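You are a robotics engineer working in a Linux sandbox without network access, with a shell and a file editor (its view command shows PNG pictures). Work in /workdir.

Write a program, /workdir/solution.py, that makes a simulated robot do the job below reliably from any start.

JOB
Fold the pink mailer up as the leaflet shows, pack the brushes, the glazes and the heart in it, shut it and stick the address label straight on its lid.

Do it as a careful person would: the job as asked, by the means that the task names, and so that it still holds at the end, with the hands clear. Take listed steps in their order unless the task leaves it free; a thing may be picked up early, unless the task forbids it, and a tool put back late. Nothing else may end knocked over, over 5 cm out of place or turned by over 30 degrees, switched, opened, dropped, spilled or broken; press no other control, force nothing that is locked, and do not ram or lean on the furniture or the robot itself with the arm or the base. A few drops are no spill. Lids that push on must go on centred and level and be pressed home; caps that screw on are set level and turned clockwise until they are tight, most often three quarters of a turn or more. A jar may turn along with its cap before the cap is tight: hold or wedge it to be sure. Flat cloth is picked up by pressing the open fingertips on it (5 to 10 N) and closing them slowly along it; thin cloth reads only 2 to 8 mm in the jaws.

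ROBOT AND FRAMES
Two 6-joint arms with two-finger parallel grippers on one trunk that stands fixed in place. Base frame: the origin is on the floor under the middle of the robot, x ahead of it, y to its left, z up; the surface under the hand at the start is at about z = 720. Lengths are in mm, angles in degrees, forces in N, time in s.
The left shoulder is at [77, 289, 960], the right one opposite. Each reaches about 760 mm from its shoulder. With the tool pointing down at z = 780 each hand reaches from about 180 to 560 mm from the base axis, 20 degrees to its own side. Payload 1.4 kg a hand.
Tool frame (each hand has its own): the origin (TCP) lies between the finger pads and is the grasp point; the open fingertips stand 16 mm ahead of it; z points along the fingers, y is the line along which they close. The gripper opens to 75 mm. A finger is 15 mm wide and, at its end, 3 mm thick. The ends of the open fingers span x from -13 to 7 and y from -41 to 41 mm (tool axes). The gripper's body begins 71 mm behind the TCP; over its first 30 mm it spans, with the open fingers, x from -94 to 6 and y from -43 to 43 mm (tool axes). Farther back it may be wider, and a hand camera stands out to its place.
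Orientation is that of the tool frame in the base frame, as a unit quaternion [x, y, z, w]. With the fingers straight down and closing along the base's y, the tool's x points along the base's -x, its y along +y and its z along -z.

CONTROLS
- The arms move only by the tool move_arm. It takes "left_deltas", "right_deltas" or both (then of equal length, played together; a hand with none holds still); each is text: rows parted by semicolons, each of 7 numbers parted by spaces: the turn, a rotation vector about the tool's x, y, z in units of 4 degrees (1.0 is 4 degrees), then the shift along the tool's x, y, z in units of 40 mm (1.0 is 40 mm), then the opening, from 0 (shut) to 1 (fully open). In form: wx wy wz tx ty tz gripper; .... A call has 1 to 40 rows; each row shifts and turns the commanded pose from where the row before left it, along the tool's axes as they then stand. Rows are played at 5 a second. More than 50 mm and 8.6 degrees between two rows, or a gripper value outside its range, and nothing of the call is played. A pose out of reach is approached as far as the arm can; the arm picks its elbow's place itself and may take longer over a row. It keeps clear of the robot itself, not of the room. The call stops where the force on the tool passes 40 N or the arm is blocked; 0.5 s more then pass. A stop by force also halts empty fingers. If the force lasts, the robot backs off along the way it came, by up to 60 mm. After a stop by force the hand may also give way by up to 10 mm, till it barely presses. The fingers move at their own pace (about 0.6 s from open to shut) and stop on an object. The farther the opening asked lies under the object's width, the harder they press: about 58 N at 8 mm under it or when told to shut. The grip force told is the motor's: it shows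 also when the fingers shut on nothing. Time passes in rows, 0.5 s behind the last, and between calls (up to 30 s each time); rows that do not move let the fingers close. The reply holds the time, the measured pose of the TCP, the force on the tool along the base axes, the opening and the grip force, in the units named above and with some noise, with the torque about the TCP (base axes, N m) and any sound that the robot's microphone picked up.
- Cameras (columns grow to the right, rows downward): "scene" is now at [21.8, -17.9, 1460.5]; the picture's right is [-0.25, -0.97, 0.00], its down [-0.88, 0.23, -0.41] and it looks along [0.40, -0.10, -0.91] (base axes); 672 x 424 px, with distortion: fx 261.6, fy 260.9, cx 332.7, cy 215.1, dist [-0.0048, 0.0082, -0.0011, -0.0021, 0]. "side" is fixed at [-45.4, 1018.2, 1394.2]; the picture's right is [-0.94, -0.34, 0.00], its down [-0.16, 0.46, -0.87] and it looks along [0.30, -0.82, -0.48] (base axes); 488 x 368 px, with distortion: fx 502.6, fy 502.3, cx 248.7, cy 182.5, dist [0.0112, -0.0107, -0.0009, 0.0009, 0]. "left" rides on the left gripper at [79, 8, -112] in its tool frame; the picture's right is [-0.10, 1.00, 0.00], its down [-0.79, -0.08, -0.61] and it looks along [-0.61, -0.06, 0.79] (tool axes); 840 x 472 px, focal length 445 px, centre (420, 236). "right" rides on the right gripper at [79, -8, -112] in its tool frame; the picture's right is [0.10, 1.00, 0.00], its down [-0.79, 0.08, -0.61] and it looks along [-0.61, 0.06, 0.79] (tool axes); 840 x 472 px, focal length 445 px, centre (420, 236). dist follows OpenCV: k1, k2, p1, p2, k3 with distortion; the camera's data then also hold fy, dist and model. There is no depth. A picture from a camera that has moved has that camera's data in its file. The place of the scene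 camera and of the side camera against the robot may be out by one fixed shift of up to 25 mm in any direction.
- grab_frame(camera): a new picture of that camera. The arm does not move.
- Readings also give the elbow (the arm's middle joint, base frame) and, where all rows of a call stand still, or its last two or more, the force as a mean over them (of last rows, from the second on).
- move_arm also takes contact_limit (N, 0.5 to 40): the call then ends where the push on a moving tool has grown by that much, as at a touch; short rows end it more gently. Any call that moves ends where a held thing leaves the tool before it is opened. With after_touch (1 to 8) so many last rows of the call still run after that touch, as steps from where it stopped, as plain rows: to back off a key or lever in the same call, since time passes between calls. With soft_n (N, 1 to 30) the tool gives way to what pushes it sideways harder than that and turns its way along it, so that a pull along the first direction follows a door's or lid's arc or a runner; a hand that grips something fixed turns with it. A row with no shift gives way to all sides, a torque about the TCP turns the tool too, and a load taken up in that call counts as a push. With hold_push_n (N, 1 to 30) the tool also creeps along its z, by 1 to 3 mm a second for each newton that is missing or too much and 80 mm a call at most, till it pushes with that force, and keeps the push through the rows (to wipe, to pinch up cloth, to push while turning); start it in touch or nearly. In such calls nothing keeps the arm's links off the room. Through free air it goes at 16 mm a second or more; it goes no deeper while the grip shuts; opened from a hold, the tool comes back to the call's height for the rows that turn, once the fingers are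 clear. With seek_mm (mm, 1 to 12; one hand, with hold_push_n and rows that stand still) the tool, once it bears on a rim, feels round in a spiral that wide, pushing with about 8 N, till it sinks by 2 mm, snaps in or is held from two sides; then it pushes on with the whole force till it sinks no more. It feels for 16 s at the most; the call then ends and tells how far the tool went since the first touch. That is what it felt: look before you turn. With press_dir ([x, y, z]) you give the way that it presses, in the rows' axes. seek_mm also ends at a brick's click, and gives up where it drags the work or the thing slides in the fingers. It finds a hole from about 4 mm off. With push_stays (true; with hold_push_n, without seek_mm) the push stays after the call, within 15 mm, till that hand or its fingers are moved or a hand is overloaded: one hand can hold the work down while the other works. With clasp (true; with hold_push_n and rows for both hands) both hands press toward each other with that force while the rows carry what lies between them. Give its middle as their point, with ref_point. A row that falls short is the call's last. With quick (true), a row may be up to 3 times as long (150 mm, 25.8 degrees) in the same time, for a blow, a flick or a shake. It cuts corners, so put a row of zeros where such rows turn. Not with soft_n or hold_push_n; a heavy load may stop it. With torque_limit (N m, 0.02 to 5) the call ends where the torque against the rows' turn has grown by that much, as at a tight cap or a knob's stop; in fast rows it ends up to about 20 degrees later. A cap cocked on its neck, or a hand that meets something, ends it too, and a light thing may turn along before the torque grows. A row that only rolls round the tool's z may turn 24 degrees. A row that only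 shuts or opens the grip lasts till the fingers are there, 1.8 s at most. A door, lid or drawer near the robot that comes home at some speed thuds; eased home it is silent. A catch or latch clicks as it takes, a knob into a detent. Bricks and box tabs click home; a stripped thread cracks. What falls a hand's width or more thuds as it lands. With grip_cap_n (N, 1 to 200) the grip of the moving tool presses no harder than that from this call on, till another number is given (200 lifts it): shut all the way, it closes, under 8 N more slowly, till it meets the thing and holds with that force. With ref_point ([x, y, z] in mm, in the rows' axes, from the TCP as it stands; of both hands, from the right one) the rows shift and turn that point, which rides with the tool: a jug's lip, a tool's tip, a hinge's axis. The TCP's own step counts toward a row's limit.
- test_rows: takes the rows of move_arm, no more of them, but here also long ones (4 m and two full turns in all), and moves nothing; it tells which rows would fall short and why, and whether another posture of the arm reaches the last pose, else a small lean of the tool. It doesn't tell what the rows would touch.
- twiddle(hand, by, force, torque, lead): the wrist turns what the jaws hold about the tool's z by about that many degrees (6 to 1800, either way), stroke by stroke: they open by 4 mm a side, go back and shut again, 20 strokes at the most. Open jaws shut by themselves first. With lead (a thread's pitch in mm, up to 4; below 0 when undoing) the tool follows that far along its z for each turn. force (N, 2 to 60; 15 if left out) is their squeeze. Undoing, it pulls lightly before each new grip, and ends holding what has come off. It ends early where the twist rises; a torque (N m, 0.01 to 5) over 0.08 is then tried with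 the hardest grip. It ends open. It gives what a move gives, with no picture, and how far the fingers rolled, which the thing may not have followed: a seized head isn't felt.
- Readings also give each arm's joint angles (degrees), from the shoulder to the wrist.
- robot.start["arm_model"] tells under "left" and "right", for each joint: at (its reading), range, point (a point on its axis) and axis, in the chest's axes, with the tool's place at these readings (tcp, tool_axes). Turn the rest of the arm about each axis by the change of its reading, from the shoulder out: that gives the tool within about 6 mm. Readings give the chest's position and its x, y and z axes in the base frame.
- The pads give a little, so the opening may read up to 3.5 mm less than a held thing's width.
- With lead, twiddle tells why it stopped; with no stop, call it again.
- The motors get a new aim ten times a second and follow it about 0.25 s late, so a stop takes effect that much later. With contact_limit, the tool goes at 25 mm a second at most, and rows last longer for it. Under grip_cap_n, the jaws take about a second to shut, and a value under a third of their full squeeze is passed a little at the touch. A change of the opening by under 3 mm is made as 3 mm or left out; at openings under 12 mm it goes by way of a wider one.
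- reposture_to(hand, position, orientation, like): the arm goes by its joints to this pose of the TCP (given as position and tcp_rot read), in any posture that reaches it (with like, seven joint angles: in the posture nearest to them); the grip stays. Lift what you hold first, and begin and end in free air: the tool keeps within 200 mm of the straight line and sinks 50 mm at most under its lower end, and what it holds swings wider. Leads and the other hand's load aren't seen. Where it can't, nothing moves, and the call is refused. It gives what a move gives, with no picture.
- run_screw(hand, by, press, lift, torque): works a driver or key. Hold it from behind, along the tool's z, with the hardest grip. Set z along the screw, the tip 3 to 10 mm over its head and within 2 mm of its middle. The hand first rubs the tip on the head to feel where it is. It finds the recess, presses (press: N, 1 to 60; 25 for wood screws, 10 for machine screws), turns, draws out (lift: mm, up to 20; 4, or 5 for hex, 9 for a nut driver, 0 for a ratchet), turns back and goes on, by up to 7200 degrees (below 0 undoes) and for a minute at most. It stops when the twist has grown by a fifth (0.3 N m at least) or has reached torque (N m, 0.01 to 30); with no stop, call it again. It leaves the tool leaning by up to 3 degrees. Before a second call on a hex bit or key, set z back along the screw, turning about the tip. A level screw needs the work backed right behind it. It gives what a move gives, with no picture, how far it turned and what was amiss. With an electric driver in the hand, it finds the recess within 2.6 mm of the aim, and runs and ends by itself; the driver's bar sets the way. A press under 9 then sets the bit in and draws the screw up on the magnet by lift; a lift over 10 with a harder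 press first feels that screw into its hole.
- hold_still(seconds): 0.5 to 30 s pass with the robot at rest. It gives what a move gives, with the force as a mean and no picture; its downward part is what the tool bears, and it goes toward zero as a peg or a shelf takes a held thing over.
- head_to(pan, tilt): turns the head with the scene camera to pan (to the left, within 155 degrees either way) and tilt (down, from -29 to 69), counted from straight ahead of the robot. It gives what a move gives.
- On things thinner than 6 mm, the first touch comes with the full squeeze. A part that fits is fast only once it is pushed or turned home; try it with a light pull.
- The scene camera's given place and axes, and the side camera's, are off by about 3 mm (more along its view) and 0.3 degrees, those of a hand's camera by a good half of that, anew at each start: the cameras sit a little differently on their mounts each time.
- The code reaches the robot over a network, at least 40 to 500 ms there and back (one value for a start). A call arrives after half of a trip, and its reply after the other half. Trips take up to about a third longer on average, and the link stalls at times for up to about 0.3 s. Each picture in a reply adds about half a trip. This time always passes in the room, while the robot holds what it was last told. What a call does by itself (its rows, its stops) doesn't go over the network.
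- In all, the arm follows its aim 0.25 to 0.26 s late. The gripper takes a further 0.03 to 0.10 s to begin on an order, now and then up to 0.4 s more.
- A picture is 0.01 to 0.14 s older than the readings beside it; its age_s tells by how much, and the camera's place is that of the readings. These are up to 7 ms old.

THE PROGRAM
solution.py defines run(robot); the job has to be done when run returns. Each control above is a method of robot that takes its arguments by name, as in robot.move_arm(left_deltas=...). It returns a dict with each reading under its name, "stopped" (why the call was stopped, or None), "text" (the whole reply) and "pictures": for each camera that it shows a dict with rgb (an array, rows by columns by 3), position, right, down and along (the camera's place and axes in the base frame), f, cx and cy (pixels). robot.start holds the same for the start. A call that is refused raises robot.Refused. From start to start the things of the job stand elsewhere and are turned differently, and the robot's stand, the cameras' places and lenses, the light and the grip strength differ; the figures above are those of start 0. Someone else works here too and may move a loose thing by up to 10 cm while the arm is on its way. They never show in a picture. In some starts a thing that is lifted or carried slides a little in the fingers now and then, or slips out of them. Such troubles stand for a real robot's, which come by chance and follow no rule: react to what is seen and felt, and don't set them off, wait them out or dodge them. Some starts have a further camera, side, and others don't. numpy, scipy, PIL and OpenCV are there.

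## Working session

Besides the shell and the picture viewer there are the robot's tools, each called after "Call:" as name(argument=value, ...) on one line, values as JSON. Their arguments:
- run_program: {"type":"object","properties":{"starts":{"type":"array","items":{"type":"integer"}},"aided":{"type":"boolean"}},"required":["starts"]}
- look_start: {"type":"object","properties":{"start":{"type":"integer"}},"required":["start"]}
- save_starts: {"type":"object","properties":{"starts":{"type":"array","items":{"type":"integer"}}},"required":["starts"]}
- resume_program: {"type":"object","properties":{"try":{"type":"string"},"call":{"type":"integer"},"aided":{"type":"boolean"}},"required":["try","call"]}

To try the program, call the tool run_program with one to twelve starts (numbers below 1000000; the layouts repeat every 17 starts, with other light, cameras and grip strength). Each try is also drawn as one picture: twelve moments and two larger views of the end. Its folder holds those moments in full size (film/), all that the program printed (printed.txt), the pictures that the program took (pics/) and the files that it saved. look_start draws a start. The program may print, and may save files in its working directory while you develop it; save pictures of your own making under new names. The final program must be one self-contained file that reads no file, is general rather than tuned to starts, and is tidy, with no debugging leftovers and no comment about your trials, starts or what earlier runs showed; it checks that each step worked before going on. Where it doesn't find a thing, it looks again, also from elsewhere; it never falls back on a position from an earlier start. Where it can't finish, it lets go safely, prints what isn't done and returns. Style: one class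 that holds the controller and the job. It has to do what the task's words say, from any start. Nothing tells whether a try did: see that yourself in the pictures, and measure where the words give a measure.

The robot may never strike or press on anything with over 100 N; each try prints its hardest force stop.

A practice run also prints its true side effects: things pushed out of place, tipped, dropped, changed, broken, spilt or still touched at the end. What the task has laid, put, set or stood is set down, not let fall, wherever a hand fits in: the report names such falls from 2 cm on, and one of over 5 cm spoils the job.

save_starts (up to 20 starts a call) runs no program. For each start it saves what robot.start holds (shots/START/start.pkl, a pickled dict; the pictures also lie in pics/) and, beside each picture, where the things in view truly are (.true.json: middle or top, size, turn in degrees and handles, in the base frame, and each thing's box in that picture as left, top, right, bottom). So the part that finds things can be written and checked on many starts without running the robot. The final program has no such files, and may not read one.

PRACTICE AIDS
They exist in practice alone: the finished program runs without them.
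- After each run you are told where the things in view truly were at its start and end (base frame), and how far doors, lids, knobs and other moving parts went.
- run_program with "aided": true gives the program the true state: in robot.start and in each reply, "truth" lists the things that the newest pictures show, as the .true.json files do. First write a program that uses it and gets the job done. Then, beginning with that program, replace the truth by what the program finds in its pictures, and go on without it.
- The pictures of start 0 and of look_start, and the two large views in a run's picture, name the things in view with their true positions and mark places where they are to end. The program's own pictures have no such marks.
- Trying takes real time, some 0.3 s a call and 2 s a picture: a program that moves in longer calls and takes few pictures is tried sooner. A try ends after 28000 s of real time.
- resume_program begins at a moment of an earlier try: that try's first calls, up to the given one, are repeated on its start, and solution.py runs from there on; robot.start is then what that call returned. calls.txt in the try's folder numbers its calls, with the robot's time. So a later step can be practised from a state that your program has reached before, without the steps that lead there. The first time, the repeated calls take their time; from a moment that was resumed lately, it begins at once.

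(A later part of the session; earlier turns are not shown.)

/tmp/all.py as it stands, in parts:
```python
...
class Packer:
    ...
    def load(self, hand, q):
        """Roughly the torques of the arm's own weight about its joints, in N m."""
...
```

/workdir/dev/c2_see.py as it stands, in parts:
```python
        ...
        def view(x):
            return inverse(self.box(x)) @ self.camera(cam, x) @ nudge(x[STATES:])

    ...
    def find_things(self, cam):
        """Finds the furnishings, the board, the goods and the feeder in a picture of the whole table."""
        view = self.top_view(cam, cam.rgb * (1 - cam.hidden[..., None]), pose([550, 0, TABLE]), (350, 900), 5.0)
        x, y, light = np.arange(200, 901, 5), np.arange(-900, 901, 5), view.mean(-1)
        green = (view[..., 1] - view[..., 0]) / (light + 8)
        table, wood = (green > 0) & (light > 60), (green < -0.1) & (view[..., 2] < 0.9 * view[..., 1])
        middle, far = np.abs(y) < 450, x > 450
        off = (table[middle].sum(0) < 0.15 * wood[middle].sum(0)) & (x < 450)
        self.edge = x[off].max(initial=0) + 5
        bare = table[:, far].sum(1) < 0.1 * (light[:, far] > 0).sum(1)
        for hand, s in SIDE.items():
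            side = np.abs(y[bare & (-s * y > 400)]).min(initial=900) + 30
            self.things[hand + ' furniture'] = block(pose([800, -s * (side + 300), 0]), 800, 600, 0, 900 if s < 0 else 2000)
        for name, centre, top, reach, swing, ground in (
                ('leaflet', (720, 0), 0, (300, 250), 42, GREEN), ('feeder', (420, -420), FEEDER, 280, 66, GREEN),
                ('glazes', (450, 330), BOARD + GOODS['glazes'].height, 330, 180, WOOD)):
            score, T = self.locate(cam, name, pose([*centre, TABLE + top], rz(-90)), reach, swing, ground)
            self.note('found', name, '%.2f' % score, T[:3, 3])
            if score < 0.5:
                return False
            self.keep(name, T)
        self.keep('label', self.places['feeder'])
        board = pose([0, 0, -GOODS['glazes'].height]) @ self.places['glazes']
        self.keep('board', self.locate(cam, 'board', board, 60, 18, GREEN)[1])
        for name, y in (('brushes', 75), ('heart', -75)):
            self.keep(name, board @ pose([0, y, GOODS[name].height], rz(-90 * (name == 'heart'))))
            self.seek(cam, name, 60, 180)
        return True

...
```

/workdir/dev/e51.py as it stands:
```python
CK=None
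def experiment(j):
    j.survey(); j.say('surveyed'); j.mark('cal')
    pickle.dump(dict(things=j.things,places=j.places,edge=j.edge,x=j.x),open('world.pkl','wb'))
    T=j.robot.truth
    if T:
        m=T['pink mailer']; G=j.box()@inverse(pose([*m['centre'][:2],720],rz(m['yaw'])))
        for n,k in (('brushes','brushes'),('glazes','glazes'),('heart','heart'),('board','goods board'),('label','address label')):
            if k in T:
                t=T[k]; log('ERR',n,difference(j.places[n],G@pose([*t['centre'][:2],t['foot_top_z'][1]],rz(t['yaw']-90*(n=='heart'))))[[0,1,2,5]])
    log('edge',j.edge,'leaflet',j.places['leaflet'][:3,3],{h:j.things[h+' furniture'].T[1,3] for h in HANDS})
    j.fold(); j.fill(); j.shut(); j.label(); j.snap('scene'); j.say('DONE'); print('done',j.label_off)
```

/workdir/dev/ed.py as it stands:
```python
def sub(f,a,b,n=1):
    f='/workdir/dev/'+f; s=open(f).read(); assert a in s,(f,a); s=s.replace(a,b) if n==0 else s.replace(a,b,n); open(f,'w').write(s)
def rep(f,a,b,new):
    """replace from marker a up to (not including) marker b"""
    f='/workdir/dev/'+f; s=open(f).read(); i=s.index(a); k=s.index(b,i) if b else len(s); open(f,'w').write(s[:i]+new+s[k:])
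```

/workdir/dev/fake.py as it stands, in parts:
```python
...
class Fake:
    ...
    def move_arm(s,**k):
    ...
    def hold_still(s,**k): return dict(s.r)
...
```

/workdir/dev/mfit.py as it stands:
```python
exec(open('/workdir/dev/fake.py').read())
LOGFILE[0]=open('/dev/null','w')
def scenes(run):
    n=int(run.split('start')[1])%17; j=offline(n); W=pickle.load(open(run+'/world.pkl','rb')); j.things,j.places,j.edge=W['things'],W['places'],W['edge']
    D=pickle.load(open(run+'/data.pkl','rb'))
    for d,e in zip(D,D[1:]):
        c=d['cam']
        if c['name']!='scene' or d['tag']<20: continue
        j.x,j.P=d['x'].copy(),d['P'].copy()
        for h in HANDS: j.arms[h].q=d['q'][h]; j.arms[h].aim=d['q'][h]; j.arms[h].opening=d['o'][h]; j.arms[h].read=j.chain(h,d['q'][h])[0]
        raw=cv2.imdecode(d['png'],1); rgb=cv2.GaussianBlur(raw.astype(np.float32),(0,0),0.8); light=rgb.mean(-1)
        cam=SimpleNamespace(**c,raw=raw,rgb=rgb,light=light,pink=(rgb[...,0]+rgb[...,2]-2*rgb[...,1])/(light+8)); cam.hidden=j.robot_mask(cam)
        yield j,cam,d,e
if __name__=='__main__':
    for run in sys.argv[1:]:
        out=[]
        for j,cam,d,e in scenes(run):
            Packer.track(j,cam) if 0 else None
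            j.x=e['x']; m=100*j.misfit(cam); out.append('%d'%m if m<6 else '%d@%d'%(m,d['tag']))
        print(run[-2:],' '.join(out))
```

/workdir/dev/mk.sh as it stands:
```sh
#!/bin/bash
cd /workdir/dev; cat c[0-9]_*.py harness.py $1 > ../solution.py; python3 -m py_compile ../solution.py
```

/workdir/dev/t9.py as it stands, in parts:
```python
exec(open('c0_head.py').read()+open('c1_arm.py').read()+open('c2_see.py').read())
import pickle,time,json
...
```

```bash
cd /workdir; sed -n 283,300p dev/c5_fold.py; cat dev/c9_job.py; cat > /tmp/g.py <<'E'
import cv2,glob,numpy as np,pickle
import sys
for f in sorted(glob.glob('/workdir/runs/07[0-7]_start*/data.pkl')):
    D=pickle.load(open(f,'rb'))
    for d in D:
        if d['cam']['name']=='scene':
            raw=cv2.imdecode(d['png'],1).astype(np.float32); rgb=cv2.GaussianBlur(raw,(0,0),0.8); light=rgb.mean(-1)
            pink=(rgb[...,0]+rgb[...,2]-2*rgb[...,1])/(light+8); green=(rgb[...,1]-rgb[...,0])/(light+8)
            roi=(slice(120,330),slice(200,470)); p=pink[roi]; m=p>0.25; t=(p<0.15)&(light[roi]>70)
            print(f[14:25],'table rgb',np.median(rgb[roi][t],0).round(),'pink t %.2f'%np.median(p[t]),'green t %.2f'%np.median(green[roi][t]),'| mailer',np.median(rgb[roi][m],0).round(),'%.2f'%np.median(p[m]))
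            break
E
python3 /tmp/g.py
```

```text
            contact = self.contact(name, state, stretch)
            slope = np.degrees(np.arcsin(np.clip(-T[:3, 2] @ contact.out, -1, 1)))
            bite = 4.0 * np.clip((70 - slope) / 30, 0, 1) * (state[name] < 70)
            self.move(hand, T, push=contact.way * spring(name, state[name]) / 45 - bite * contact.out, step=8)
            self.say('push %d' % state[name], hand)
        self.move(hand, push=contact.way * 8)
        self.take(self.robot.hold_still(seconds=2))
        self.say('pressed', hand)
        self.move(hand, *path[-2:], push=[0, 0, 0], step=8)
        self.expect({name: 97}, 4)
        self.rest(hand)
        self.let_go(holder.hand)
        self.watch(name)

    def pinch_path(self, hand, name, states, ignore=()):
        """The poses in which the fingers come down over a panel, take it by its faces and lead it through these states."""
        frames = [state.get('box', self.box()) @ panel_poses({**self.angles(), **state})[name] for state in ({}, *states)]


    # ------------------------------------------------------------ the job

    def recover(self, *creases):
        """Takes both hands away and sees how the mailer and these creases stand."""
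        for hand in sorted(HANDS, key=lambda hand: hand == self.carrier):
            self.withdraw(hand)
        self.loosen(10, 5)
        self.watch(*creases)

    def until_done(self, what, todo, make_step, wish, creases=(), tries=6):
        """Repeats a step until `todo` no longer names any hands that it is left to."""
        for _ in range(tries):
            if not todo():
                break
            try:
                self.perform(make_step, todo(), wish)
            except Failed as trouble:
                self.note('TROUBLE', what, trouble, where(trouble))
                self.recover(*creases)
            self.say('STEP ' + what)
        if todo():
            raise Failed(what + ' did not work')
        self.mark(what.replace(' ', '_'))

    def bend(self, panel, least, make_step, wish, tries=6):
        """Repeats a step until a panel in the middle, or the two of its kind, stay bent by this much."""
        creases = {hand: panel if panel in PANELS else f'{hand} {panel}' for hand in HANDS}
        self.until_done(f'bending the {panel} by {least} degrees',
                        lambda: [hand for hand, name in creases.items() if self.angles()[name] < least or name in self.unfinished],
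                        make_step, wish, sorted(set(creases.values())), tries)

    def unrolled(self):
        return [hand for hand in HANDS if self.angles()[hand + ' outer'] < 80]

    def fold_walls(self):
        """Rolls both side walls; one hand holds the mailer while the other one works."""
        for _ in range(8):
            todo = self.unrolled()
            if not todo:
                break
            try:
                if len(todo) == 1:
                    self.perform(self.roll, todo, 'second wall')
                elif self.angles()['back'] < 20 and not self.carrier:
                    self.perform(lambda hand: self.raise_back(hand, 64, 30), HANDS, 'back')
                else:
                    self.perform(self.roll, [OTHER[self.carrier]] if self.carrier else todo, 'first wall')
            except Failed as trouble:
                self.note('TROUBLE walls', trouble, where(trouble))
                self.recover(*['back'] * (len(todo) == 2), *[f'{hand} {part}' for hand in todo for part in ('outer', 'inner')])
            self.say('STEP roll')
            self.mark('wall%d' % len(self.unrolled()))
        if self.unrolled():
            raise Failed('rolling the side walls did not work')
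        self.mark('tray')

    def fold(self):
        self.bend('back ear', 80, self.fold_back_ear, 'back ear')
        self.bend('front', 38, self.raise_front, 'front')
        self.bend('front', 66, self.overfold_front, 'overfold')
        self.bend('front ear', 80, self.fold_front_ear, 'front ear')
        self.bend('inner', 9, self.lift_inner_wall, 'side')
        self.fold_walls()
        self.fold_lid()

    def fold_lid(self):
        self.bend('wing', 80, self.fold_wing, 'lid')
        self.bend('flap', 68, self.fold_flap, 'lid')

    def stow(self, name):
        """Brings a thing into the tray and into its row."""
        def nudgeable():
            return name != 'heart' and self.lies_behind(name, -36) and abs(self.stowed[name][0, 0]) > 0.85

        def todo():
            if self.lies_behind(name, GOODS[name].line - self.leeway):
                return []
            hand = 'left' if self.place_of(name)[1, 3] > -60 else 'right'
            return [hand, OTHER[hand]] if name in self.stowed else [hand]

        self.leeway = 0.0
        self.until_done('packing the ' + name, todo, lambda hand: (self.nudge_back if nudgeable() else self.pack)(hand, name),
                        'lid', tries=10)

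    def fill(self):
        for name in GOODS:
            self.stow(name)
        self.rest(*HANDS)

    def shut(self):
        for _ in range(5):
            with suppress(Failed):
                if self.angles()['lid'] < 30:
                    self.fold_lid()
                return self.bend('lid', 80, self.shut_lid, 'lid', tries=1)
        raise Failed('the lid does not stay shut')

    def label(self):
        self.until_done('laying the label', lambda: [] if self.label_laid else ['right'], self.stick_label, 'lid', tries=3)
        self.until_done('pressing the label on', lambda: [] if self.label_off else HANDS, self.press_label, 'lid', tries=2)
        if self.label_off[0] > 10 or self.label_off[1] > 5:
            print('The label is stuck %.0f mm and %.0f degrees off its place.' % self.label_off)

    def work(self):
        steps = [('find the things', self.survey), ('fold the mailer', self.fold), ('pack the goods', self.fill),
                 ('shut the lid', self.shut), ('stick the label on', self.label)]
        try:
            while steps:
                steps[0][1]()
                steps.pop(0)
        except (Failed, self.robot.Refused) as trouble:
            print(f'Stopped: {trouble}. Not done:', ', '.join(name for name, _ in steps))
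            for hand in HANDS:
                with suppress(Failed, self.robot.Refused):
                    self.withdraw(hand)
        else:
            print('The mailer is folded, packed, shut and labelled.')


def run(robot):
    Packer(robot).work()
070_start25 table rgb [117. 125. 117.] pink t -0.14 green t 0.08 | mailer [173. 120. 118.] 0.35
071_start37 table rgb [111. 116. 111.] pink t -0.11 green t 0.06 | mailer [177. 126. 126.] 0.34
071_start38 table rgb [125. 132. 124.] pink t -0.11 green t 0.05 | mailer [183. 127. 124.] 0.35
074_start29 table rgb [123. 127. 113.] pink t -0.14 green t 0.04 | mailer [192. 135. 126.] 0.31
074_start30 table rgb [117. 130. 132.] pink t -0.10 green t 0.11 | mailer [183. 137. 145.] 0.33
074_start31 table rgb [127. 143. 139.] pink t -0.15 green t 0.12 | mailer [201. 155. 157.] 0.27
074_start32 table rgb [122. 129. 123.] pink t -0.10 green t 0.06 | mailer [190. 134. 134.] 0.35
074_start33 table rgb [111. 119. 116.] pink t -0.11 green t 0.09 | mailer [179. 131. 133.] 0.33
074_start34 table rgb [110. 116. 107.] pink t -0.13 green t 0.06 | mailer [174. 123. 119.] 0.32
074_start35 table rgb [118. 113.  91.] pink t -0.08 green t -0.08 | mailer [189. 145. 157.] 0.32
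074_start36 table rgb [126. 132. 124.] pink t -0.11 green t 0.05 | mailer [197. 140. 137.] 0.33
074_start39 table rgb [130. 130. 126.] pink t -0.07 green t 0.06 | mailer [212. 154. 158.] 0.34
075_start29 table rgb [121. 124. 111.] pink t -0.14 green t 0.04 | mailer [192. 135. 126.] 0.31
076_start32 table rgb [121. 128. 123.] pink t -0.10 green t 0.06 | mailer [179. 124. 124.] 0.36
077_start29 table rgb [123. 127. 114.] pink t -0.14 green t 0.04 | mailer [192. 135. 127.] 0.31
077_start31 table rgb [127. 143. 139.] pink t -0.15 green t 0.12 | mailer [201. 155. 157.] 0.27
077_start32 table rgb [122. 129. 123.] pink t -0.10 green t 0.06 | mailer [190. 134. 134.] 0.35
077_start33 table rgb [111. 119. 116.] pink t -0.11 green t 0.09 | mailer [179. 131. 133.] 0.33
077_start35 table rgb [117. 113.  91.] pink t -0.08 green t -0.08 | mailer [189. 145. 157.] 0.32
077_start36 table rgb [126. 132. 124.] pink t -0.11 green t 0.05 | mailer [197. 140. 137.] 0.33
077_start37 table rgb [111. 116. 111.] pink t -0.11 green t 0.06 | mailer [177. 126. 126.] 0.34
077_start38 table rgb [125. 132. 124.] pink t -0.11 green t 0.05 | mailer [183. 127. 124.] 0.35
077_start39 table rgb [130. 129. 126.] pink t -0.07 green t 0.06 | mailer [212. 154. 158.] 0.34
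077_start40 table rgb [131. 141. 135.] pink t -0.13 green t 0.09 | mailer [209. 154. 154.] 0.31
077_start41 table rgb [104. 120. 125.] pink t -0.10 green t 0.14 | mailer [165. 127. 138.] 0.33
077_start43 table rgb [131. 124. 110.] pink t -0.08 green t -0.03 | mailer [208. 136. 126.] 0.38
```

```bash
cd /workdir/dev; cat > /tmp/e1.py <<'E'
from ed import *
sub('c2_see.py',"""        table, wood = (green > 0) & (light > 60), (green < -0.1) & (view[..., 2] < 0.9 * view[..., 1])
        middle, far = np.abs(y) < 450, x > 450
""","""        middle, far = np.abs(y) < 450, x > 450
        green -= np.percentile(green[np.outer(middle, far & (x < 700)) & (light > 60)], 75)
        table, wood = (green > -0.09) & (light > 60), (green < -0.19) & (view[..., 2] < 0.9 * view[..., 1])
""")
E
PYTHONPATH=. python3 /tmp/e1.py; cat > edge.py <<'E'
exec(open('/workdir/dev/mfit.py').read().split("if __name__")[0].replace("d['tag']<20","not 15<d['tag']<34"))
for run in sys.argv[1:]:
    try:
      for j,cam,d,e in scenes(run):
        j.x=e['x']; old=j.edge; of={k:np.round(v.T[:2,3]).tolist() for k,v in j.things.items() if 'furn' in k}
        j.locate=lambda *a:(0,np.eye(4))
        j.find_things(cam)
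        print(run[-11:],int(run.split('start')[1])%17,'edge',old,'->',j.edge,of,{k:np.round(v.T[1,3]).tolist() for k,v in j.things.items() if 'furn' in k}); break
    except Exception as ex: print(run,'err',ex)
E
cd ..; bash dev/mk.sh e51.py; python3 dev/edge.py runs/077_start* runs/074_start3[0-6] runs/070_start25
```

```text
077_start29 12 edge 240 -> 240 {'left furniture': [800.0, 770.0], 'right furniture': [800.0, -1150.0]} {'left furniture': 770.0, 'right furniture': -1150.0}
077_start31 14 edge 235 -> 235 {'left furniture': [800.0, 825.0], 'right furniture': [800.0, -1100.0]} {'left furniture': 825.0, 'right furniture': -1100.0}
077_start32 15 edge 235 -> 235 {'left furniture': [800.0, 975.0], 'right furniture': [800.0, -945.0]} {'left furniture': 975.0, 'right furniture': -950.0}
077_start33 16 edge 285 -> 285 {'left furniture': [800.0, 820.0], 'right furniture': [800.0, -1100.0]} {'left furniture': 820.0, 'right furniture': -1100.0}
077_start35 1 edge 340 -> 340 {'left furniture': [800.0, 825.0], 'right furniture': [800.0, -1230.0]} {'left furniture': 825.0, 'right furniture': -1100.0}
077_start36 2 edge 5 -> 5 {'left furniture': [800.0, 915.0], 'right furniture': [800.0, -1005.0]} {'left furniture': 915.0, 'right furniture': -1005.0}
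077_start37 3 edge 210 -> 5 {'left furniture': [800.0, 865.0], 'right furniture': [800.0, -1055.0]} {'left furniture': 865.0, 'right furniture': -1055.0}
077_start38 4 edge 5 -> 5 {'left furniture': [800.0, 975.0], 'right furniture': [800.0, -940.0]} {'left furniture': 975.0, 'right furniture': -945.0}
077_start39 5 edge 335 -> 335 {'left furniture': [800.0, 820.0], 'right furniture': [800.0, -1100.0]} {'left furniture': 820.0, 'right furniture': -1105.0}
077_start40 6 edge 5 -> 5 {'left furniture': [800.0, 825.0], 'right furniture': [800.0, -1100.0]} {'left furniture': 825.0, 'right furniture': -1100.0}
077_start41 7 edge 230 -> 235 {'left furniture': [800.0, 975.0], 'right furniture': [800.0, -1230.0]} {'left furniture': 970.0, 'right furniture': -950.0}
077_start43 9 edge 450 -> 285 {'left furniture': [800.0, 735.0], 'right furniture': [800.0, -735.0]} {'left furniture': 870.0, 'right furniture': -1055.0}
074_start30 13 edge 5 -> 5 {'left furniture': [800.0, 775.0], 'right furniture': [800.0, -1155.0]} {'left furniture': 770.0, 'right furniture': -1150.0}
074_start31 14 edge 235 -> 235 {'left furniture': [800.0, 825.0], 'right furniture': [800.0, -1100.0]} {'left furniture': 825.0, 'right furniture': -1100.0}
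074_start32 15 edge 235 -> 235 {'left furniture': [800.0, 975.0], 'right furniture': [800.0, -945.0]} {'left furniture': 975.0, 'right furniture': -950.0}
074_start33 16 edge 285 -> 285 {'left furniture': [800.0, 820.0], 'right furniture': [800.0, -1100.0]} {'left furniture': 820.0, 'right furniture': -1100.0}
runs/074_start34 err [Errno 2] No such file or directory: 'runs/074_start34/world.pkl'
074_start35 1 edge 340 -> 340 {'left furniture': [800.0, 825.0], 'right furniture': [800.0, -1230.0]} {'left furniture': 825.0, 'right furniture': -1100.0}
074_start36 2 edge 5 -> 5 {'left furniture': [800.0, 915.0], 'right furniture': [800.0, -1005.0]} {'left furniture': 915.0, 'right furniture': -1005.0}
runs/070_start25 err [Errno 2] No such file or directory: 'runs/070_start25/world.pkl'
```

```bash
cd /workdir; cat dev/harness.py; grep -h -E "TROUBLE|FAILED|DONE" runs/077_start*/log.txt | cut -c1-200
```

```text
import pickle, os, glob, json, time as _time, traceback
np.set_printoptions(precision=1, suppress=True, linewidth=220)
SHORT = {'front wall': 'F', 'back wall': 'B', 'lid': 'L', 'tuck flap': 'T', 'left front ear': 'lfe', 'left back ear': 'lbe', 'right front ear': 'rfe', 'right back ear': 'rbe',
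         'left outer wall': 'lo', 'left wall top': 'lt', 'left inner wall': 'li', 'right outer wall': 'ro', 'right wall top': 'rt', 'right inner wall': 'ri', 'left lid wing': 'lw', 'right lid wing': 'rw'}
LONG = {'F': 'front', 'B': 'back', 'L': 'lid', 'T': 'flap', 'lfe': 'left front ear', 'lbe': 'left back ear', 'rfe': 'right front ear', 'rbe': 'right back ear', 'lo': 'left outer', 'lt': 'left top', 'li': 'left inner',
        'ro': 'right outer', 'rt': 'right top', 'ri': 'right inner', 'lw': 'left wing', 'rw': 'right wing'}
LOGFILE, MOST = [None], [7]
def log(*a):
    if LOGFILE[0] is None: LOGFILE[0] = open('log.txt', 'w')
    print(*a, file=LOGFILE[0], flush=True)
class Counter:
    def __init__(s, robot, n=0): s.r, s.n, s.start, s.Refused, s.truth, s.pics = robot, n, robot.start, robot.Refused, {}, 0
    def __getattr__(s, k):
        def f(**kw):
            r = getattr(s.r, k)(**kw); s.n += 1
            if r.get('truth'):
                new = {t['name']: t for t in r['truth']}
                for wall in ('front', 'back'):
                    for side in ('left', 'right'):
                        e, m = new.get('pink mailer %s %s ear' % (side, wall)), new.get('pink mailer', s.truth.get('pink mailer'))
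                        if e and m and 'pink mailer %s wall' % wall not in new:
                            a = np.array(e['axis']) * (1 if (side == 'left') == (wall == 'back') else -1); y = rz(m['yaw'])[:, 1] * (1 if wall == 'back' else -1)
                            new['pink mailer %s wall' % wall] = dict(now=np.degrees(np.arctan2(a[2], a @ y)))
                s.truth.update(new)
            if k != 'grab_frame' and k != 'test_rows':
                ex = [l for l in r['text'].split('\n') if l and not l.startswith(('left_', 'right_', 'chest', 'head', 'time', 'left joints', 'right joints'))]
                ex = [l[:200] for l in ex if not l.startswith('stops so far')]
                if ex: log('  !%d' % s.n, ex)
                if 'would meet' in r['text']: log('   q', r['left_joint angles'], r['right_joint angles'], r['left_opening'], r['right_opening'])
            return r
        return f
class Dev(Packer):
    DATA, WHY, KEEP = [], 0, True
    def truth(self):
        T = self.robot.truth; out = []
        for k, v in SHORT.items():
            t = T.get('pink mailer ' + k)
            if t and abs(t['now']) > 1.5: out.append('%s%d' % (v, t['now']))
        m = T.get('pink mailer')
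        return (('box%s y%d t%d ' % ([int(v) for v in m['centre']], m['yaw'], m['tilt'])) if m else '') + ' '.join(out)
    def belief(self):
        T = self.robot.truth; A = self.angles(); m = T.get('pink mailer')
        if not m: return 'est %s ' % self.x[:3] + ' '.join('%s%d' % (k, A[v]) for k, v in LONG.items() if abs(A[v]) > 1.5)
        off = ['%s%+d' % (v, A[LONG[v]] - T['pink mailer ' + k]['now']) for k, v in SHORT.items() if 'pink mailer ' + k in T and abs(A[LONG[v]] - T['pink mailer ' + k]['now']) > 4]
        return 'off %s ' % np.r_[self.x[:2] - m['centre'][:2], wrap(self.x[2] - m['yaw'])] + ' '.join(off)
    def say(self, tag, *hands):
        s = '#%d t%d %s ' % (self.robot.n, self.reply['time'], tag)
        for h in hands:
            a = self.arms[h]; s += '%s miss%s F%s o%.0f ' % (h[0], self.miss(h), (self.box()[:3, :3].T @ a.force).round().astype(int), a.opening)
        t = self.truth().split(); old = getattr(self, 'told', []); self.told = t
        if not hands: log(s + '| ' + ' '.join(t), '|', self.belief(), self.goods()); return
        if t[:5] == old[:5]: t = t[5:]
        log(s + '| ' + ' '.join(w for w in t if w not in old[5:]))
    def mark(self, name):
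        d = {k: v for k, v in self.__dict__.items() if k not in ('robot', 'reply')}
        pickle.dump((self.robot.n, self.reply['time'], d), open('ck_%s.pkl' % name, 'wb')); log('MARK', name, 'call', self.robot.n, 'time %d cpu %d' % (self.reply['time'], _time.process_time()))
    @classmethod
    def make(cls, robot, ck=None):
        if ck is None: return cls(Counter(robot))
        n, t, d = pickle.load(open(ck, 'rb')); j = cls.__new__(cls); j.__dict__.update(d); j.robot = Counter(robot, n); j.reply = robot.start; j.robot.truth = {'pink mailer': dict(centre=[*j.x[:2], 722], yaw=j.x[2], tilt=0)}; j.told = []
        j.__dict__.setdefault('clicks', 0); j.__dict__.setdefault('stowed', {}); j.__dict__.setdefault('leeway', 0.0); j.__dict__.setdefault('apart', APART); j.__dict__.setdefault('unfinished', set()); j.take(robot.start); j.__dict__.setdefault('label_laid', False); j.__dict__.setdefault('label_off', None)
        for a in j.arms.values(): a.__dict__.setdefault('retreat', [])
        return j
    def recover(self, *a):
        self.troubles = getattr(self, 'troubles', 0) + 1
        if self.troubles > MOST[0]: raise KeyboardInterrupt
        super().recover(*a)
    def note(self, *a): log(' ', *[np.array(v) if isinstance(v, (list, tuple)) else v for v in a])
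    def tracked(self, cam, n, agree, x): log('  track', cam.name, n, '%.2f' % agree, 'moved', (x - self.x)[:3])
    def shot(self, name):
        cam = super().shot(name)
        if self.KEEP:
            Dev.DATA.append(dict(tag=self.robot.n, cam={k: v for k, v in cam.__dict__.items() if k not in ('rgb', 'light', 'pink', 'hidden', 'raw')}, png=cv2.imencode('.png', cam.raw)[1], x=self.x.copy(), P=self.P.copy(),
                                 truth=dict(self.robot.truth), q={h: self.arms[h].q for h in HANDS}, o={h: self.arms[h].opening for h in HANDS}, places=dict(self.places)))
        return cam
    def chosen(self, hand, plan, stages, avoid, room, v):
        if room < max(self.least, 0.5) and self.WHY: self.why(hand, plan(*v), stages, avoid, v, room)
    def why(self, hand, poses, stages, avoid, v, room):
        q, m = self.true_joints(hand, np.array(poses)); out = []
        for k, st in enumerate(stages):
            c = self.clearance(hand, q[k:k + 1], avoid=avoid, **st)[0]; s = '%d:' % k
            if m[k] < 6: s += ' lim%.0f %s' % (m[k], q[k].astype(int))
            if c < 0.6:
                s += ' c%.1f' % c
                for n in [*PANELS, *self.things, 'plate']:
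                    if self.clearance(hand, q[k:k + 1], avoid=avoid, **{**st, 'ignore': [*st.get('ignore', ()), n]})[0] > c + 0.01: s += ' ' + n; break
                else: s += ' arm' if self.clearance(hand, q[k:k + 1], avoid=np.array([[0, 0, 9e3, 1.]]), **st)[0] > c + 0.01 else ' table?'
            if len(s) > 3: out.append(s)
        log('    why', plan_name(), hand, np.array(v), 'room %.2f' % room, '; '.join(out)[:260])
    def goods(self):
        m = self.robot.truth.get('pink mailer')
        if not m: return ''
        B = inverse(pose([*m['centre'][:2], 720], rz(m['yaw'])))
        return '; '.join('%s %s y%d t%d' % (n[:3], apply(B, t['centre']), wrap(t['yaw'] - m['yaw']), t['tilt']) for n, t in self.robot.truth.items() if n in (*GOODS, 'address label') and np.abs(apply(B, t['centre'])[:2]).max() < 120)
    def lab(self, tag, hand):
        if not self.robot.truth: return
        self.shot(hand); t = self.robot.truth.get('address label'); T = self.tool(hand); I = inverse(T)
        log('#%d' % self.robot.n, tag, 'label', t['centre'], 'yaw', t['yaw'], 'tilt', t['tilt'], t['foot_top_z'], 'tip', apply(T, [1.5, 0, TIP]), 'o%.1f' % self.arms[hand].opening, self.goods())
    def snap(self, *names):
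        if self.KEEP: return [self.shot(n) for n in names]
    def done(self): pickle.dump(Dev.DATA, open('data.pkl', 'wb'))
def plan_name():
    return [f.name for f in traceback.extract_stack() if f.name not in ('why', 'chosen', 'choose', 'plan_name')][-1]
def where(e): return ' '.join('%s:%d' % (f.name, f.lineno) for f in traceback.extract_tb(e.__traceback__)[-5:])
def run(robot):
    j = Dev.make(robot, CK)
    try: experiment(j)
    except Failed as e:
        log('FAILED', e, where(e)); print('FAILED', e); j.snap('scene'); log(j.truth())
    except KeyboardInterrupt: print('too many troubles'); j.snap('scene')
    finally: j.done()
  TROUBLE bending the back ear by 80 degrees an arm was stopped: out of reach move:888 play:881 drive:851 <genexpr>:851 send:865
  TROUBLE bending the back ear by 80 degrees an arm was stopped: out of reach move:888 play:881 drive:851 <genexpr>:851 send:865
  TROUBLE packing the brushes the brushes had moved until_done:2281 perform:1225 pack:2069 pick:2011
  TROUBLE packing the brushes the brushes had moved until_done:2281 perform:1225 pack:2069 pick:2011
FAILED packing the brushes did not work run:2486 experiment:2502 fill:2349 stow:2344 until_done:2287
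  TROUBLE bending the front by 38 degrees the front does not come off the table until_done:2281 perform:1225 raise_front:1374 start_fold:1363
FAILED packing the brushes did not work run:2486 experiment:2502 fill:2349 stow:2344 until_done:2287
#764 t1807 DONE | box[407, -33, 721] y-90 t0 F89 B91 L91 T88 lfe89 lbe89 rfe89 rbe89 lo89 lt90 li88 ro89 rt88 ri90 lw89 rw89 | off [-2.   2.3  0.3] L-4 bru [-12.  43.  11.] y-180 t0; gla [-5. 15. 12.]
  TROUBLE bending the inner by 9 degrees the mailer is not where it was until_done:2281 perform:1225 lift_inner_wall:1368 start_fold:1351 approach:1239
FAILED packing the brushes did not work run:2486 experiment:2502 fill:2349 stow:2344 until_done:2287
FAILED packing the brushes did not work run:2486 experiment:2502 fill:2349 stow:2344 until_done:2287
  TROUBLE bending the back ear by 80 degrees an arm was stopped: out of reach move:888 play:881 drive:851 <genexpr>:851 send:865
  TROUBLE bending the front by 38 degrees an arm was stopped: stopped in row 6 (right hand): the force on the tool passed its limit at 40 N (the readings are from after the stop); the commanded pose i
  TROUBLE bending the inner by 9 degrees an arm was stopped: stopped in row 8 (left hand): the arm was blocked; the commanded pose is now the measured one move:888 play:881 drive:851 <genexpr>:851 sen
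  TROUBLE bending the inner by 9 degrees an arm was stopped: out of reach move:888 play:881 drive:851 <genexpr>:851 send:865
  TROUBLE bending the inner by 9 degrees the left inner does not come off the table until_done:2281 perform:1225 lift_inner_wall:1368 start_fold:1363
  TROUBLE walls an arm was stopped: out of reach move:888 play:881 drive:851 <genexpr>:851 send:865
  TROUBLE walls the mailer is not where it was fold_walls:2310 perform:1225 raise_back:1658 approach:1239
  TROUBLE walls the mailer is not where it was fold_walls:2310 perform:1225 raise_back:1658 approach:1239
  TROUBLE bending the front by 38 degrees an arm was stopped: stopped in row 8 (right hand): the arm was blocked; the commanded pose is now the measured one move:888 play:881 drive:851 <genexpr>:851 s
  TROUBLE packing the heart the heart had moved until_done:2281 perform:1225 pack:2068 fetch:2051 pick:2011
  TROUBLE packing the heart the heart had moved until_done:2281 perform:1225 pack:2068 fetch:2051 pick:2011
  TROUBLE packing the heart the mailer is not where it was until_done:2281 perform:1225 pack:2070 approach:1239
  TROUBLE packing the heart the heart had moved until_done:2281 perform:1225 pack:2069 pick:2011
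  TROUBLE bending the lid by 80 degrees the mailer is not where it was until_done:2281 perform:1225 shut_lid:1895 approach:1239
  TROUBLE bending the back ear by 80 degrees an arm was stopped: out of reach move:888 play:881 drive:851 <genexpr>:851 send:865
  TROUBLE bending the front by 38 degrees the front does not come off the table until_done:2281 perform:1225 raise_front:1374 start_fold:1363
  TROUBLE bending the inner by 9 degrees an arm was stopped: out of reach move:888 play:881 drive:851 <genexpr>:851 send:865
  TROUBLE bending the inner by 9 degrees an arm was stopped: stopped in row 8 (left hand): the arm was blocked; the commanded pose is now the measured one move:888 play:881 drive:851 <genexpr>:851 sen
  TROUBLE bending the inner by 9 degrees the left arm cannot reach [306.  22. 756.] pry:1327 tip_up:1305 rock:1290 move:888 play:877
  TROUBLE walls the tabs of the left wall do not click fold_walls:2308 perform:1225 roll:1758
  TROUBLE walls the tabs of the left wall do not click fold_walls:2308 perform:1225 roll:1758
  TROUBLE packing the glazes there is no clear way for the left hand perform:1225 pack:2070 approach:1234 go:1053 route:1044
  TROUBLE bending the lid by 80 degrees the mailer is not where it was until_done:2281 perform:1225 shut_lid:1895 approach:1239
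  TROUBLE pressing the label on the label is not to be seen on the lid until_done:2281 perform:1225 press_label:2254 label_on_lid:2240
  TROUBLE pressing the label on there is no place on the table that leaves room for the hands until_done:2281 perform:1218
FAILED pressing the label on did not work run:2486 experiment:2502 label:2357 until_done:2287
  TROUBLE bending the back ear by 80 degrees the right arm was stopped on its way until_done:2281 perform:1225 fold_back_ear:1517 approach:1234 go:1059
  TROUBLE bending the back ear by 80 degrees there is no place on the table that leaves room for the hands until_done:2281 perform:1218
#846 t2141 DONE | box[445, -42, 721] y-92 t0 F89 B91 L91 T88 lfe89 lbe89 rfe89 rbe89 lo89 lt90 li89 ro89 rt91 ri87 lw89 rw89 | off [-0.6 -2.9  0.3] lfe-4 lbe-4 rbe-4 bru [ 0.5 42.  11. ] y-180 t0; gla
  TROUBLE bending the front ear by 80 degrees an arm was stopped: out of reach move:888 play:881 drive:851 <genexpr>:851 send:865
  TROUBLE bending the front ear by 80 degrees the fingers missed the left front ear until_done:2281 perform:1225 swing:1588 pinch:1570
  TROUBLE bending the front ear by 80 degrees the fingers missed the left front ear until_done:2281 perform:1225 swing:1588 pinch:1570
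  TROUBLE bending the front ear by 80 degrees the fingers missed the left front ear until_done:2281 perform:1225 swing:1588 pinch:1570
  TROUBLE bending the front ear by 80 degrees the fingers missed the left front ear until_done:2281 perform:1225 swing:1588 pinch:1570
FAILED bending the front ear by 80 degrees did not work run:2486 experiment:2502 fold:2326 bend:2293 until_done:2287
  TROUBLE bending the back ear by 80 degrees there is no clear way for the right hand fold_back_ear:1516 start_fold:1351 approach:1234 go:1053 route:1044
  TROUBLE bending the front by 38 degrees there is no place on the table that leaves room for the hands until_done:2281 perform:1218
  TROUBLE bending the front by 38 degrees there is no place on the table that leaves room for the hands until_done:2281 perform:1218
  TROUBLE bending the front by 38 degrees there is no place on the table that leaves room for the hands until_done:2281 perform:1218
  TROUBLE bending the front by 38 degrees there is no place on the table that leaves room for the hands until_done:2281 perform:1218
  TROUBLE bending the front by 38 degrees there is no place on the table that leaves room for the hands until_done:2281 perform:1218
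  TROUBLE bending the front by 38 degrees there is no place on the table that leaves room for the hands until_done:2281 perform:1218
FAILED bending the front by 38 degrees did not work run:2486 experiment:2502 fold:2324 bend:2293 until_done:2287
```

```bash
cd /workdir; grep -n -B6 -A4 "would meet" runs/077_start36/log.txt | cut -c1-260 | head -70
```

```text
53-#74 t189 rolled r miss[ 0.1 -1.  -1.3] F[ 8 -2 26] o63 | rbe4
54-#75 t192 rolled r miss[-2.7 -1.3 -2.9] F[ 8 -1 24] o61 | rbe28
55-#76 t194 rolled r miss[-2.8 -2.5 -7.4] F[ 9 -4 24] o56 | rbe50
56-#79 t201 back r miss[-1.7  0.5 -1. ] F[ 1  3 -1] o75 | box[322, -16, 722] y-79 t0 rbe23
57-#80 t203 pried r miss[-1.7  2.4  0. ] F[ 0  0 -1] o75 | 
58-  track right 163 0.94 moved [0.1 5.  0.4]
59:  !85 ["left hand out of reach, approached as far as the arm can: row 5 (row 5: the arm would meet the robot's body; short by 9.0 mm and 2.0 degrees)"]
60-   q [48.2, 29.9, 0.0, 133.3, -12.5, 92.4, -0.5] [0.5, 48.7, 0.0, 97.7, 30.3, 52.4, 15.9] 60.4 0.0
61-  TROUBLE bending the back ear by 80 degrees an arm was stopped: out of reach move:888 play:881 drive:851 <genexpr>:851 send:865
62-  realign left [-52.7 -32.  -45.6]
63-  track scene 364 0.99 moved [-16.   24.3   0.6]
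--
221-#353 t918 STEP roll | box[337, -16, 721] y-74 t0 F83 B29 lfe94 lbe92 rfe94 rbe98 lt8 li40 ri11 | off [ 7.4 -3.8 -0.7] F-8 lt-8 li+9 
222-MARK wall2 call 353 time 918 cpu 69
223-  rehearsed first wall right [344.4 -19.8 -74.7] 0.86 False
224-#356 t932 holds r miss[ 1.9 -7.2 -1.3] F[ 2 -3 21] o60 | box[337, -16, 722] y-74 t0 F82 rt-3 ri3
225-  track left 102 0.94 moved [-0.2  0.1  0.1]
226-#364 t942 pinched l miss[ 1.1 -0.9  1. ] F[-2 -2  0] o2 | box[337, -16, 721] y-74 t0 B24 rt-2 ri2
227:  !365 ["left hand out of reach, approached as far as the arm can: row 16 (row 16: the arm would meet the robot's body; short by 5.0 mm and 2.0 degrees)"]
228-   q [52.6, 27.7, 0.0, 127.9, 8.1, 128.8, 61.2] [19.6, 30.1, 0.0, 133.8, -5.9, 79.9, -16.2] 2.0 59.6
229-  TROUBLE walls an arm was stopped: out of reach move:888 play:881 drive:851 <genexpr>:851 send:865
230-  realign left [-4.1 -4.4 -7.5]
231-  track scene 495 0.49 moved [29.   5.1 -0. ]
```

```bash
cd /workdir; cat > solution.py <<'E'
import numpy as np
def run(robot):
    def show(tag, r):
        ex=[l[:260] for l in r['text'].split('\n') if l and not l.startswith(('left_','right_','chest','head','time','left joints','right joints','stops so far'))]
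        print(tag, r['left_position'], r['right_position'], r['stopped'], ex)
    def mv(tag, n, x=0, y=0, z=0, hand='right', **k):
        show(tag, robot.move_arm(**{hand+'_deltas': '; '.join(['0 0 0 %f %f %f 1'%(-x/40, y/40, -z/40)]*n)}, **k))
    mv('zero',2)
    mv('down',3,z=-30)
    mv('toward body 10x30',10,x=-30)
    mv('zero',2)
    mv('back 100',4,x=25)
    mv('zero',2)
    mv('up',3,z=30)
    mv('far 12x40',12,x=40)
    mv('zero',2)
    mv('back 200',5,x=-40)
    mv('back 120',3,x=-40)
    mv('to other arm 10x35',10,y=35)
    mv('zero',2)
    mv('back 100',4,y=-25)
    r=robot.hold_still(seconds=0.5)
    show('repost',robot.reposture_to(hand='right',position=r['right_position'],orientation=r['right_tcp_rot'],like=r['right_joint angles']))
    mv('zero',2)
E
```

```text
(no output)
```

Call:
run_program(starts=[0], aided=true)

```text
start 0: the program ran to its end; ended at 22 s after 17 calls; force stops 0; side effects: none; picture: runs/078_start0/film.png
truly, at the start (base frame, mm): pink mailer middle [275.0, -116.0, 721.0], turned -119.0 degrees; brushes middle [275.0, 272.0, 738.0], turned 68.0 degrees; pink mailer inside top [278.0, -118.0, 723.0], turned -119.0 degrees; glazes middle [346.0, 246.0, 739.0], turned 73.0 degrees; heart middle [424.0, 240.0, 738.0], turned 64.0 degrees; address label middle [350.0, -489.0, 795.0], turned -108.0 degrees; pink mailer back wall middle [354.0, -160.0, 721.0], turned to -0.0 degrees (shut 90.0, open 0.0); pink mailer left inner wall middle [370.0, 59.0, 721.0], turned to 0.0 degrees (shut 90.0, open 0.0); pink mailer left wall top middle [354.0, 29.0, 721.0], turned to -0.0 degrees (shut 90.0, open 0.0); pink mailer left front ear middle [255.0, 33.0, 721.0], turned to -0.0 degrees (shut 90.0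, open 0.0); pink mailer lid middle [432.0, -202.0, 721.0], turned to 0.0 degrees (shut 90.0, open 0.0); pink mailer left outer wall middle [337.0, -2.0, 721.0], turned to -0.0 degrees (shut 90.0, open 0.0); pink mailer left back ear middle [411.0, -52.0, 721.0], turned to 0.0 degrees (shut 90.0, open 0.0); pink mailer right back ear middle [295.0, -265.0, 721.0], turned to 0.0 degrees (shut 90.0, open 0.0); pink mailer left lid wing middle [486.0, -106.0, 721.0], turned to 0.0 degrees (shut 90.0, open 0.0); goods board middle [346.0, 246.0, 725.0], turned 70.0 degrees
truly, at the end (base frame, mm): pink mailer middle [275.0, -116.0, 721.0], turned -119.0 degrees; brushes middle [275.0, 272.0, 738.0], turned 68.0 degrees; pink mailer inside top [278.0, -118.0, 723.0], turned -119.0 degrees; glazes middle [346.0, 246.0, 739.0], turned 73.0 degrees; heart middle [424.0, 240.0, 738.0], turned 64.0 degrees; address label middle [350.0, -489.0, 795.0], turned -108.0 degrees; pink mailer front wall middle [195.0, -73.0, 721.0], turned to 0.0 degrees (shut 90.0, open 0.0); pink mailer left inner wall middle [370.0, 59.0, 721.0], turned to 0.0 degrees (shut 90.0, open 0.0); pink mailer left wall top middle [354.0, 29.0, 721.0], turned to -0.0 degrees (shut 90.0, open 0.0); pink mailer left front ear middle [255.0, 33.0, 721.0], turned to -0.0 degrees (shut 90.0, open 0.0); pink mailer left outer wall middle [337.0, -2.0, 721.0], turned to -0.0 degrees (shut 90.0, open 0.0); goods board middle [346.0, 246.0, 725.0], turned 70.0 degrees; pink mailer right outer wall middle [212.0, -230.0, 721.0], turned to -0.0 degrees (shut 90.0, open 0.0); pink mailer left back ear middle [411.0, -52.0, 721.0], turned to 0.0 degrees (shut 90.0, open 0.0); pink mailer right wall top middle [196.0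, -261.0, 721.0], turned to -0.0 degrees (shut 90.0, open 0.0); pink mailer right inner wall middle [179.0, -291.0, 721.0], turned to 0.0 degrees (shut 90.0, open 0.0)
truly, parts that move: pink mailer back wall turns from 90 (shut) to 0 (open) degrees: -0 at the start, -0 to -0 on the way, -0 at the end; pink mailer left inner wall turns from 90 (shut) to 0 (open) degrees: 0 at the start, 0 to 0 on the way, 0 at the end; pink mailer left wall top turns from 90 (shut) to 0 (open) degrees: -0 at the start, -0 to -0 on the way, -0 at the end; pink mailer left front ear turns from 90 (shut) to 0 (open) degrees: -0 at the start, -0 to -0 on the way, -0 at the end; pink mailer lid turns from 90 (shut) to 0 (open) degrees: 0 at the start, 0 to 0 on the way, 0 at the end; pink mailer left outer wall turns from 90 (shut) to 0 (open) degrees: -0 at the start, -0 to -0 on the way, -0 at the end; pink mailer left back ear turns from 90 (shut) to 0 (open) degrees: 0 at the start, 0 to 0 on the way, 0 at the end; pink mailer right back ear turns from 90 (shut) to 0 (open) degrees: 0 at the start, 0 to 0 on the way, 0 at the end
zero [314.1, 113.6, 936.9] [358.3, -160.3, 937.3] None []
down [314.1, 113.6, 936.9] [358.8, -159.4, 852.6] None []
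toward body 10x30 [314.1, 113.5, 936.9] [173.4, -158.2, 847.5] None ["right hand out of reach, approached as far as the arm can: row 7 (row 7: the arm would meet the robot's body; short by 24.0 mm and 0.0 degrees)"]
zero [314.1, 113.6, 936.9] [173.4, -158.2, 847.5] None []
back 100 [314.1, 113.6, 936.9] [268.9, -159.4, 848.9] None []
zero [314.1, 113.6, 936.9] [269.1, -159.3, 848.9] None []
up [314.1, 113.6, 936.9] [270.9, -159.1, 933.0] None []
far 12x40 [314.2, 113.6, 936.9] [471.4, -158.2, 937.4] None ['right hand out of reach, approached as far as the arm can: row 6 (row 6: joint 4 at its end (1 is at the shoulder); short by 41.0 mm and 0.0 degrees)']
zero [314.2, 113.6, 936.9] [471.4, -158.3, 937.4] None []
back 200 [314.2, 113.6, 936.9] [272.9, -159.5, 934.2] None []
back 120 [314.1, 113.5, 936.9] [157.3, -160.5, 937.1] None []
to other arm 10x35 [314.1, 113.6, 936.9] [153.0, 19.2, 937.3] None ['right hand out of reach, approached as far as the arm can: row 6 (row 6: the arm would meet the other arm; short by 27.0 mm and 0.0 degrees)']
zero [314.2, 113.6, 937.0] [152.9, 19.3, 937.4] None []
back 100 [314.1, 113.4, 936.9] [152.0, -75.5, 938.0] None []
repost [314.2, 113.5, 937.0] [151.5, -75.3, 938.1] None []
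zero [314.2, 113.5, 937.0] [151.5, -75.3, 938.1] None []
```

```bash
cd /workdir; grep -h "short by" runs/0[67]*/log.txt | sed 's/^ *![0-9]* //' | cut -c1-230 | sort | uniq | awk 'NR%2==0' | head -40
```

```text
["left hand out of reach, approached as far as the arm can: row 1 (row 1: the arm would meet the robot's body; short by 10.0 mm and 2.0 degrees)"]
["left hand out of reach, approached as far as the arm can: row 5 (row 5: the arm would meet the robot's body; short by 9.0 mm and 2.0 degrees)"]
["right hand out of reach, approached as far as the arm can: row 14 (row 14: the arm would meet the robot's body; short by 3.0 mm and 5.0 degrees)"]
["right hand out of reach, approached as far as the arm can: row 3 (row 3: the arm would meet the robot's body; short by 8.0 mm and 2.0 degrees)"]
["right hand out of reach, approached as far as the arm can: row 4 (row 4: the arm would meet the robot's body; short by 5.0 mm and 1.0 degrees)"]
['left hand out of reach, approached as far as the arm can: row 2 (row 2: joint 4 at its end (1 is at the shoulder); short by 10.0 mm and 2.0 degrees)']
['left hand out of reach, approached as far as the arm can: row 4 (row 4: the arm would meet the other arm; short by 4.0 mm and 5.0 degrees)']
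['right hand out of reach, approached as far as the arm can: row 1 (row 1: the arm would meet the other arm; short by 19.0 mm and 1.0 degrees)']
heart -1 -28 m1 room -6.98 no plate 2.89 left hand would fall short: row 1 (row 1: joint 6 at its end (1 is at the shoulder); short by 119.0 mm and 80.0 degrees; no clear posture reaches the 
heart -1 -42 m5 room -6.66 no plate -0.15 left hand would fall short: row 1 (row 1: the arm would meet the robot's body; short by 120.0 mm and 80.0 degrees; no clear posture reaches the last p
heart 1 20 m13 room -5.93 no plate 6.68 left hand would fall short: row 1 (row 1: the arm would meet the robot's body; short by 39.0 mm and 3.0 degrees; no clear posture reaches the last pos
heart 1 35 m3 room -5.42 no plate 4.35 left hand would fall short: row 1 (row 1: the arm would meet the robot's body; short by 61.0 mm and 8.0 degrees; no clear posture reaches the last pos
heart 1 50 m-2 room -6.53 no plate 1.67 left hand would fall short: row 1 (row 1: the arm would meet the robot's body; short by 82.0 mm and 15.0 degrees; no clear posture reaches the last po
```

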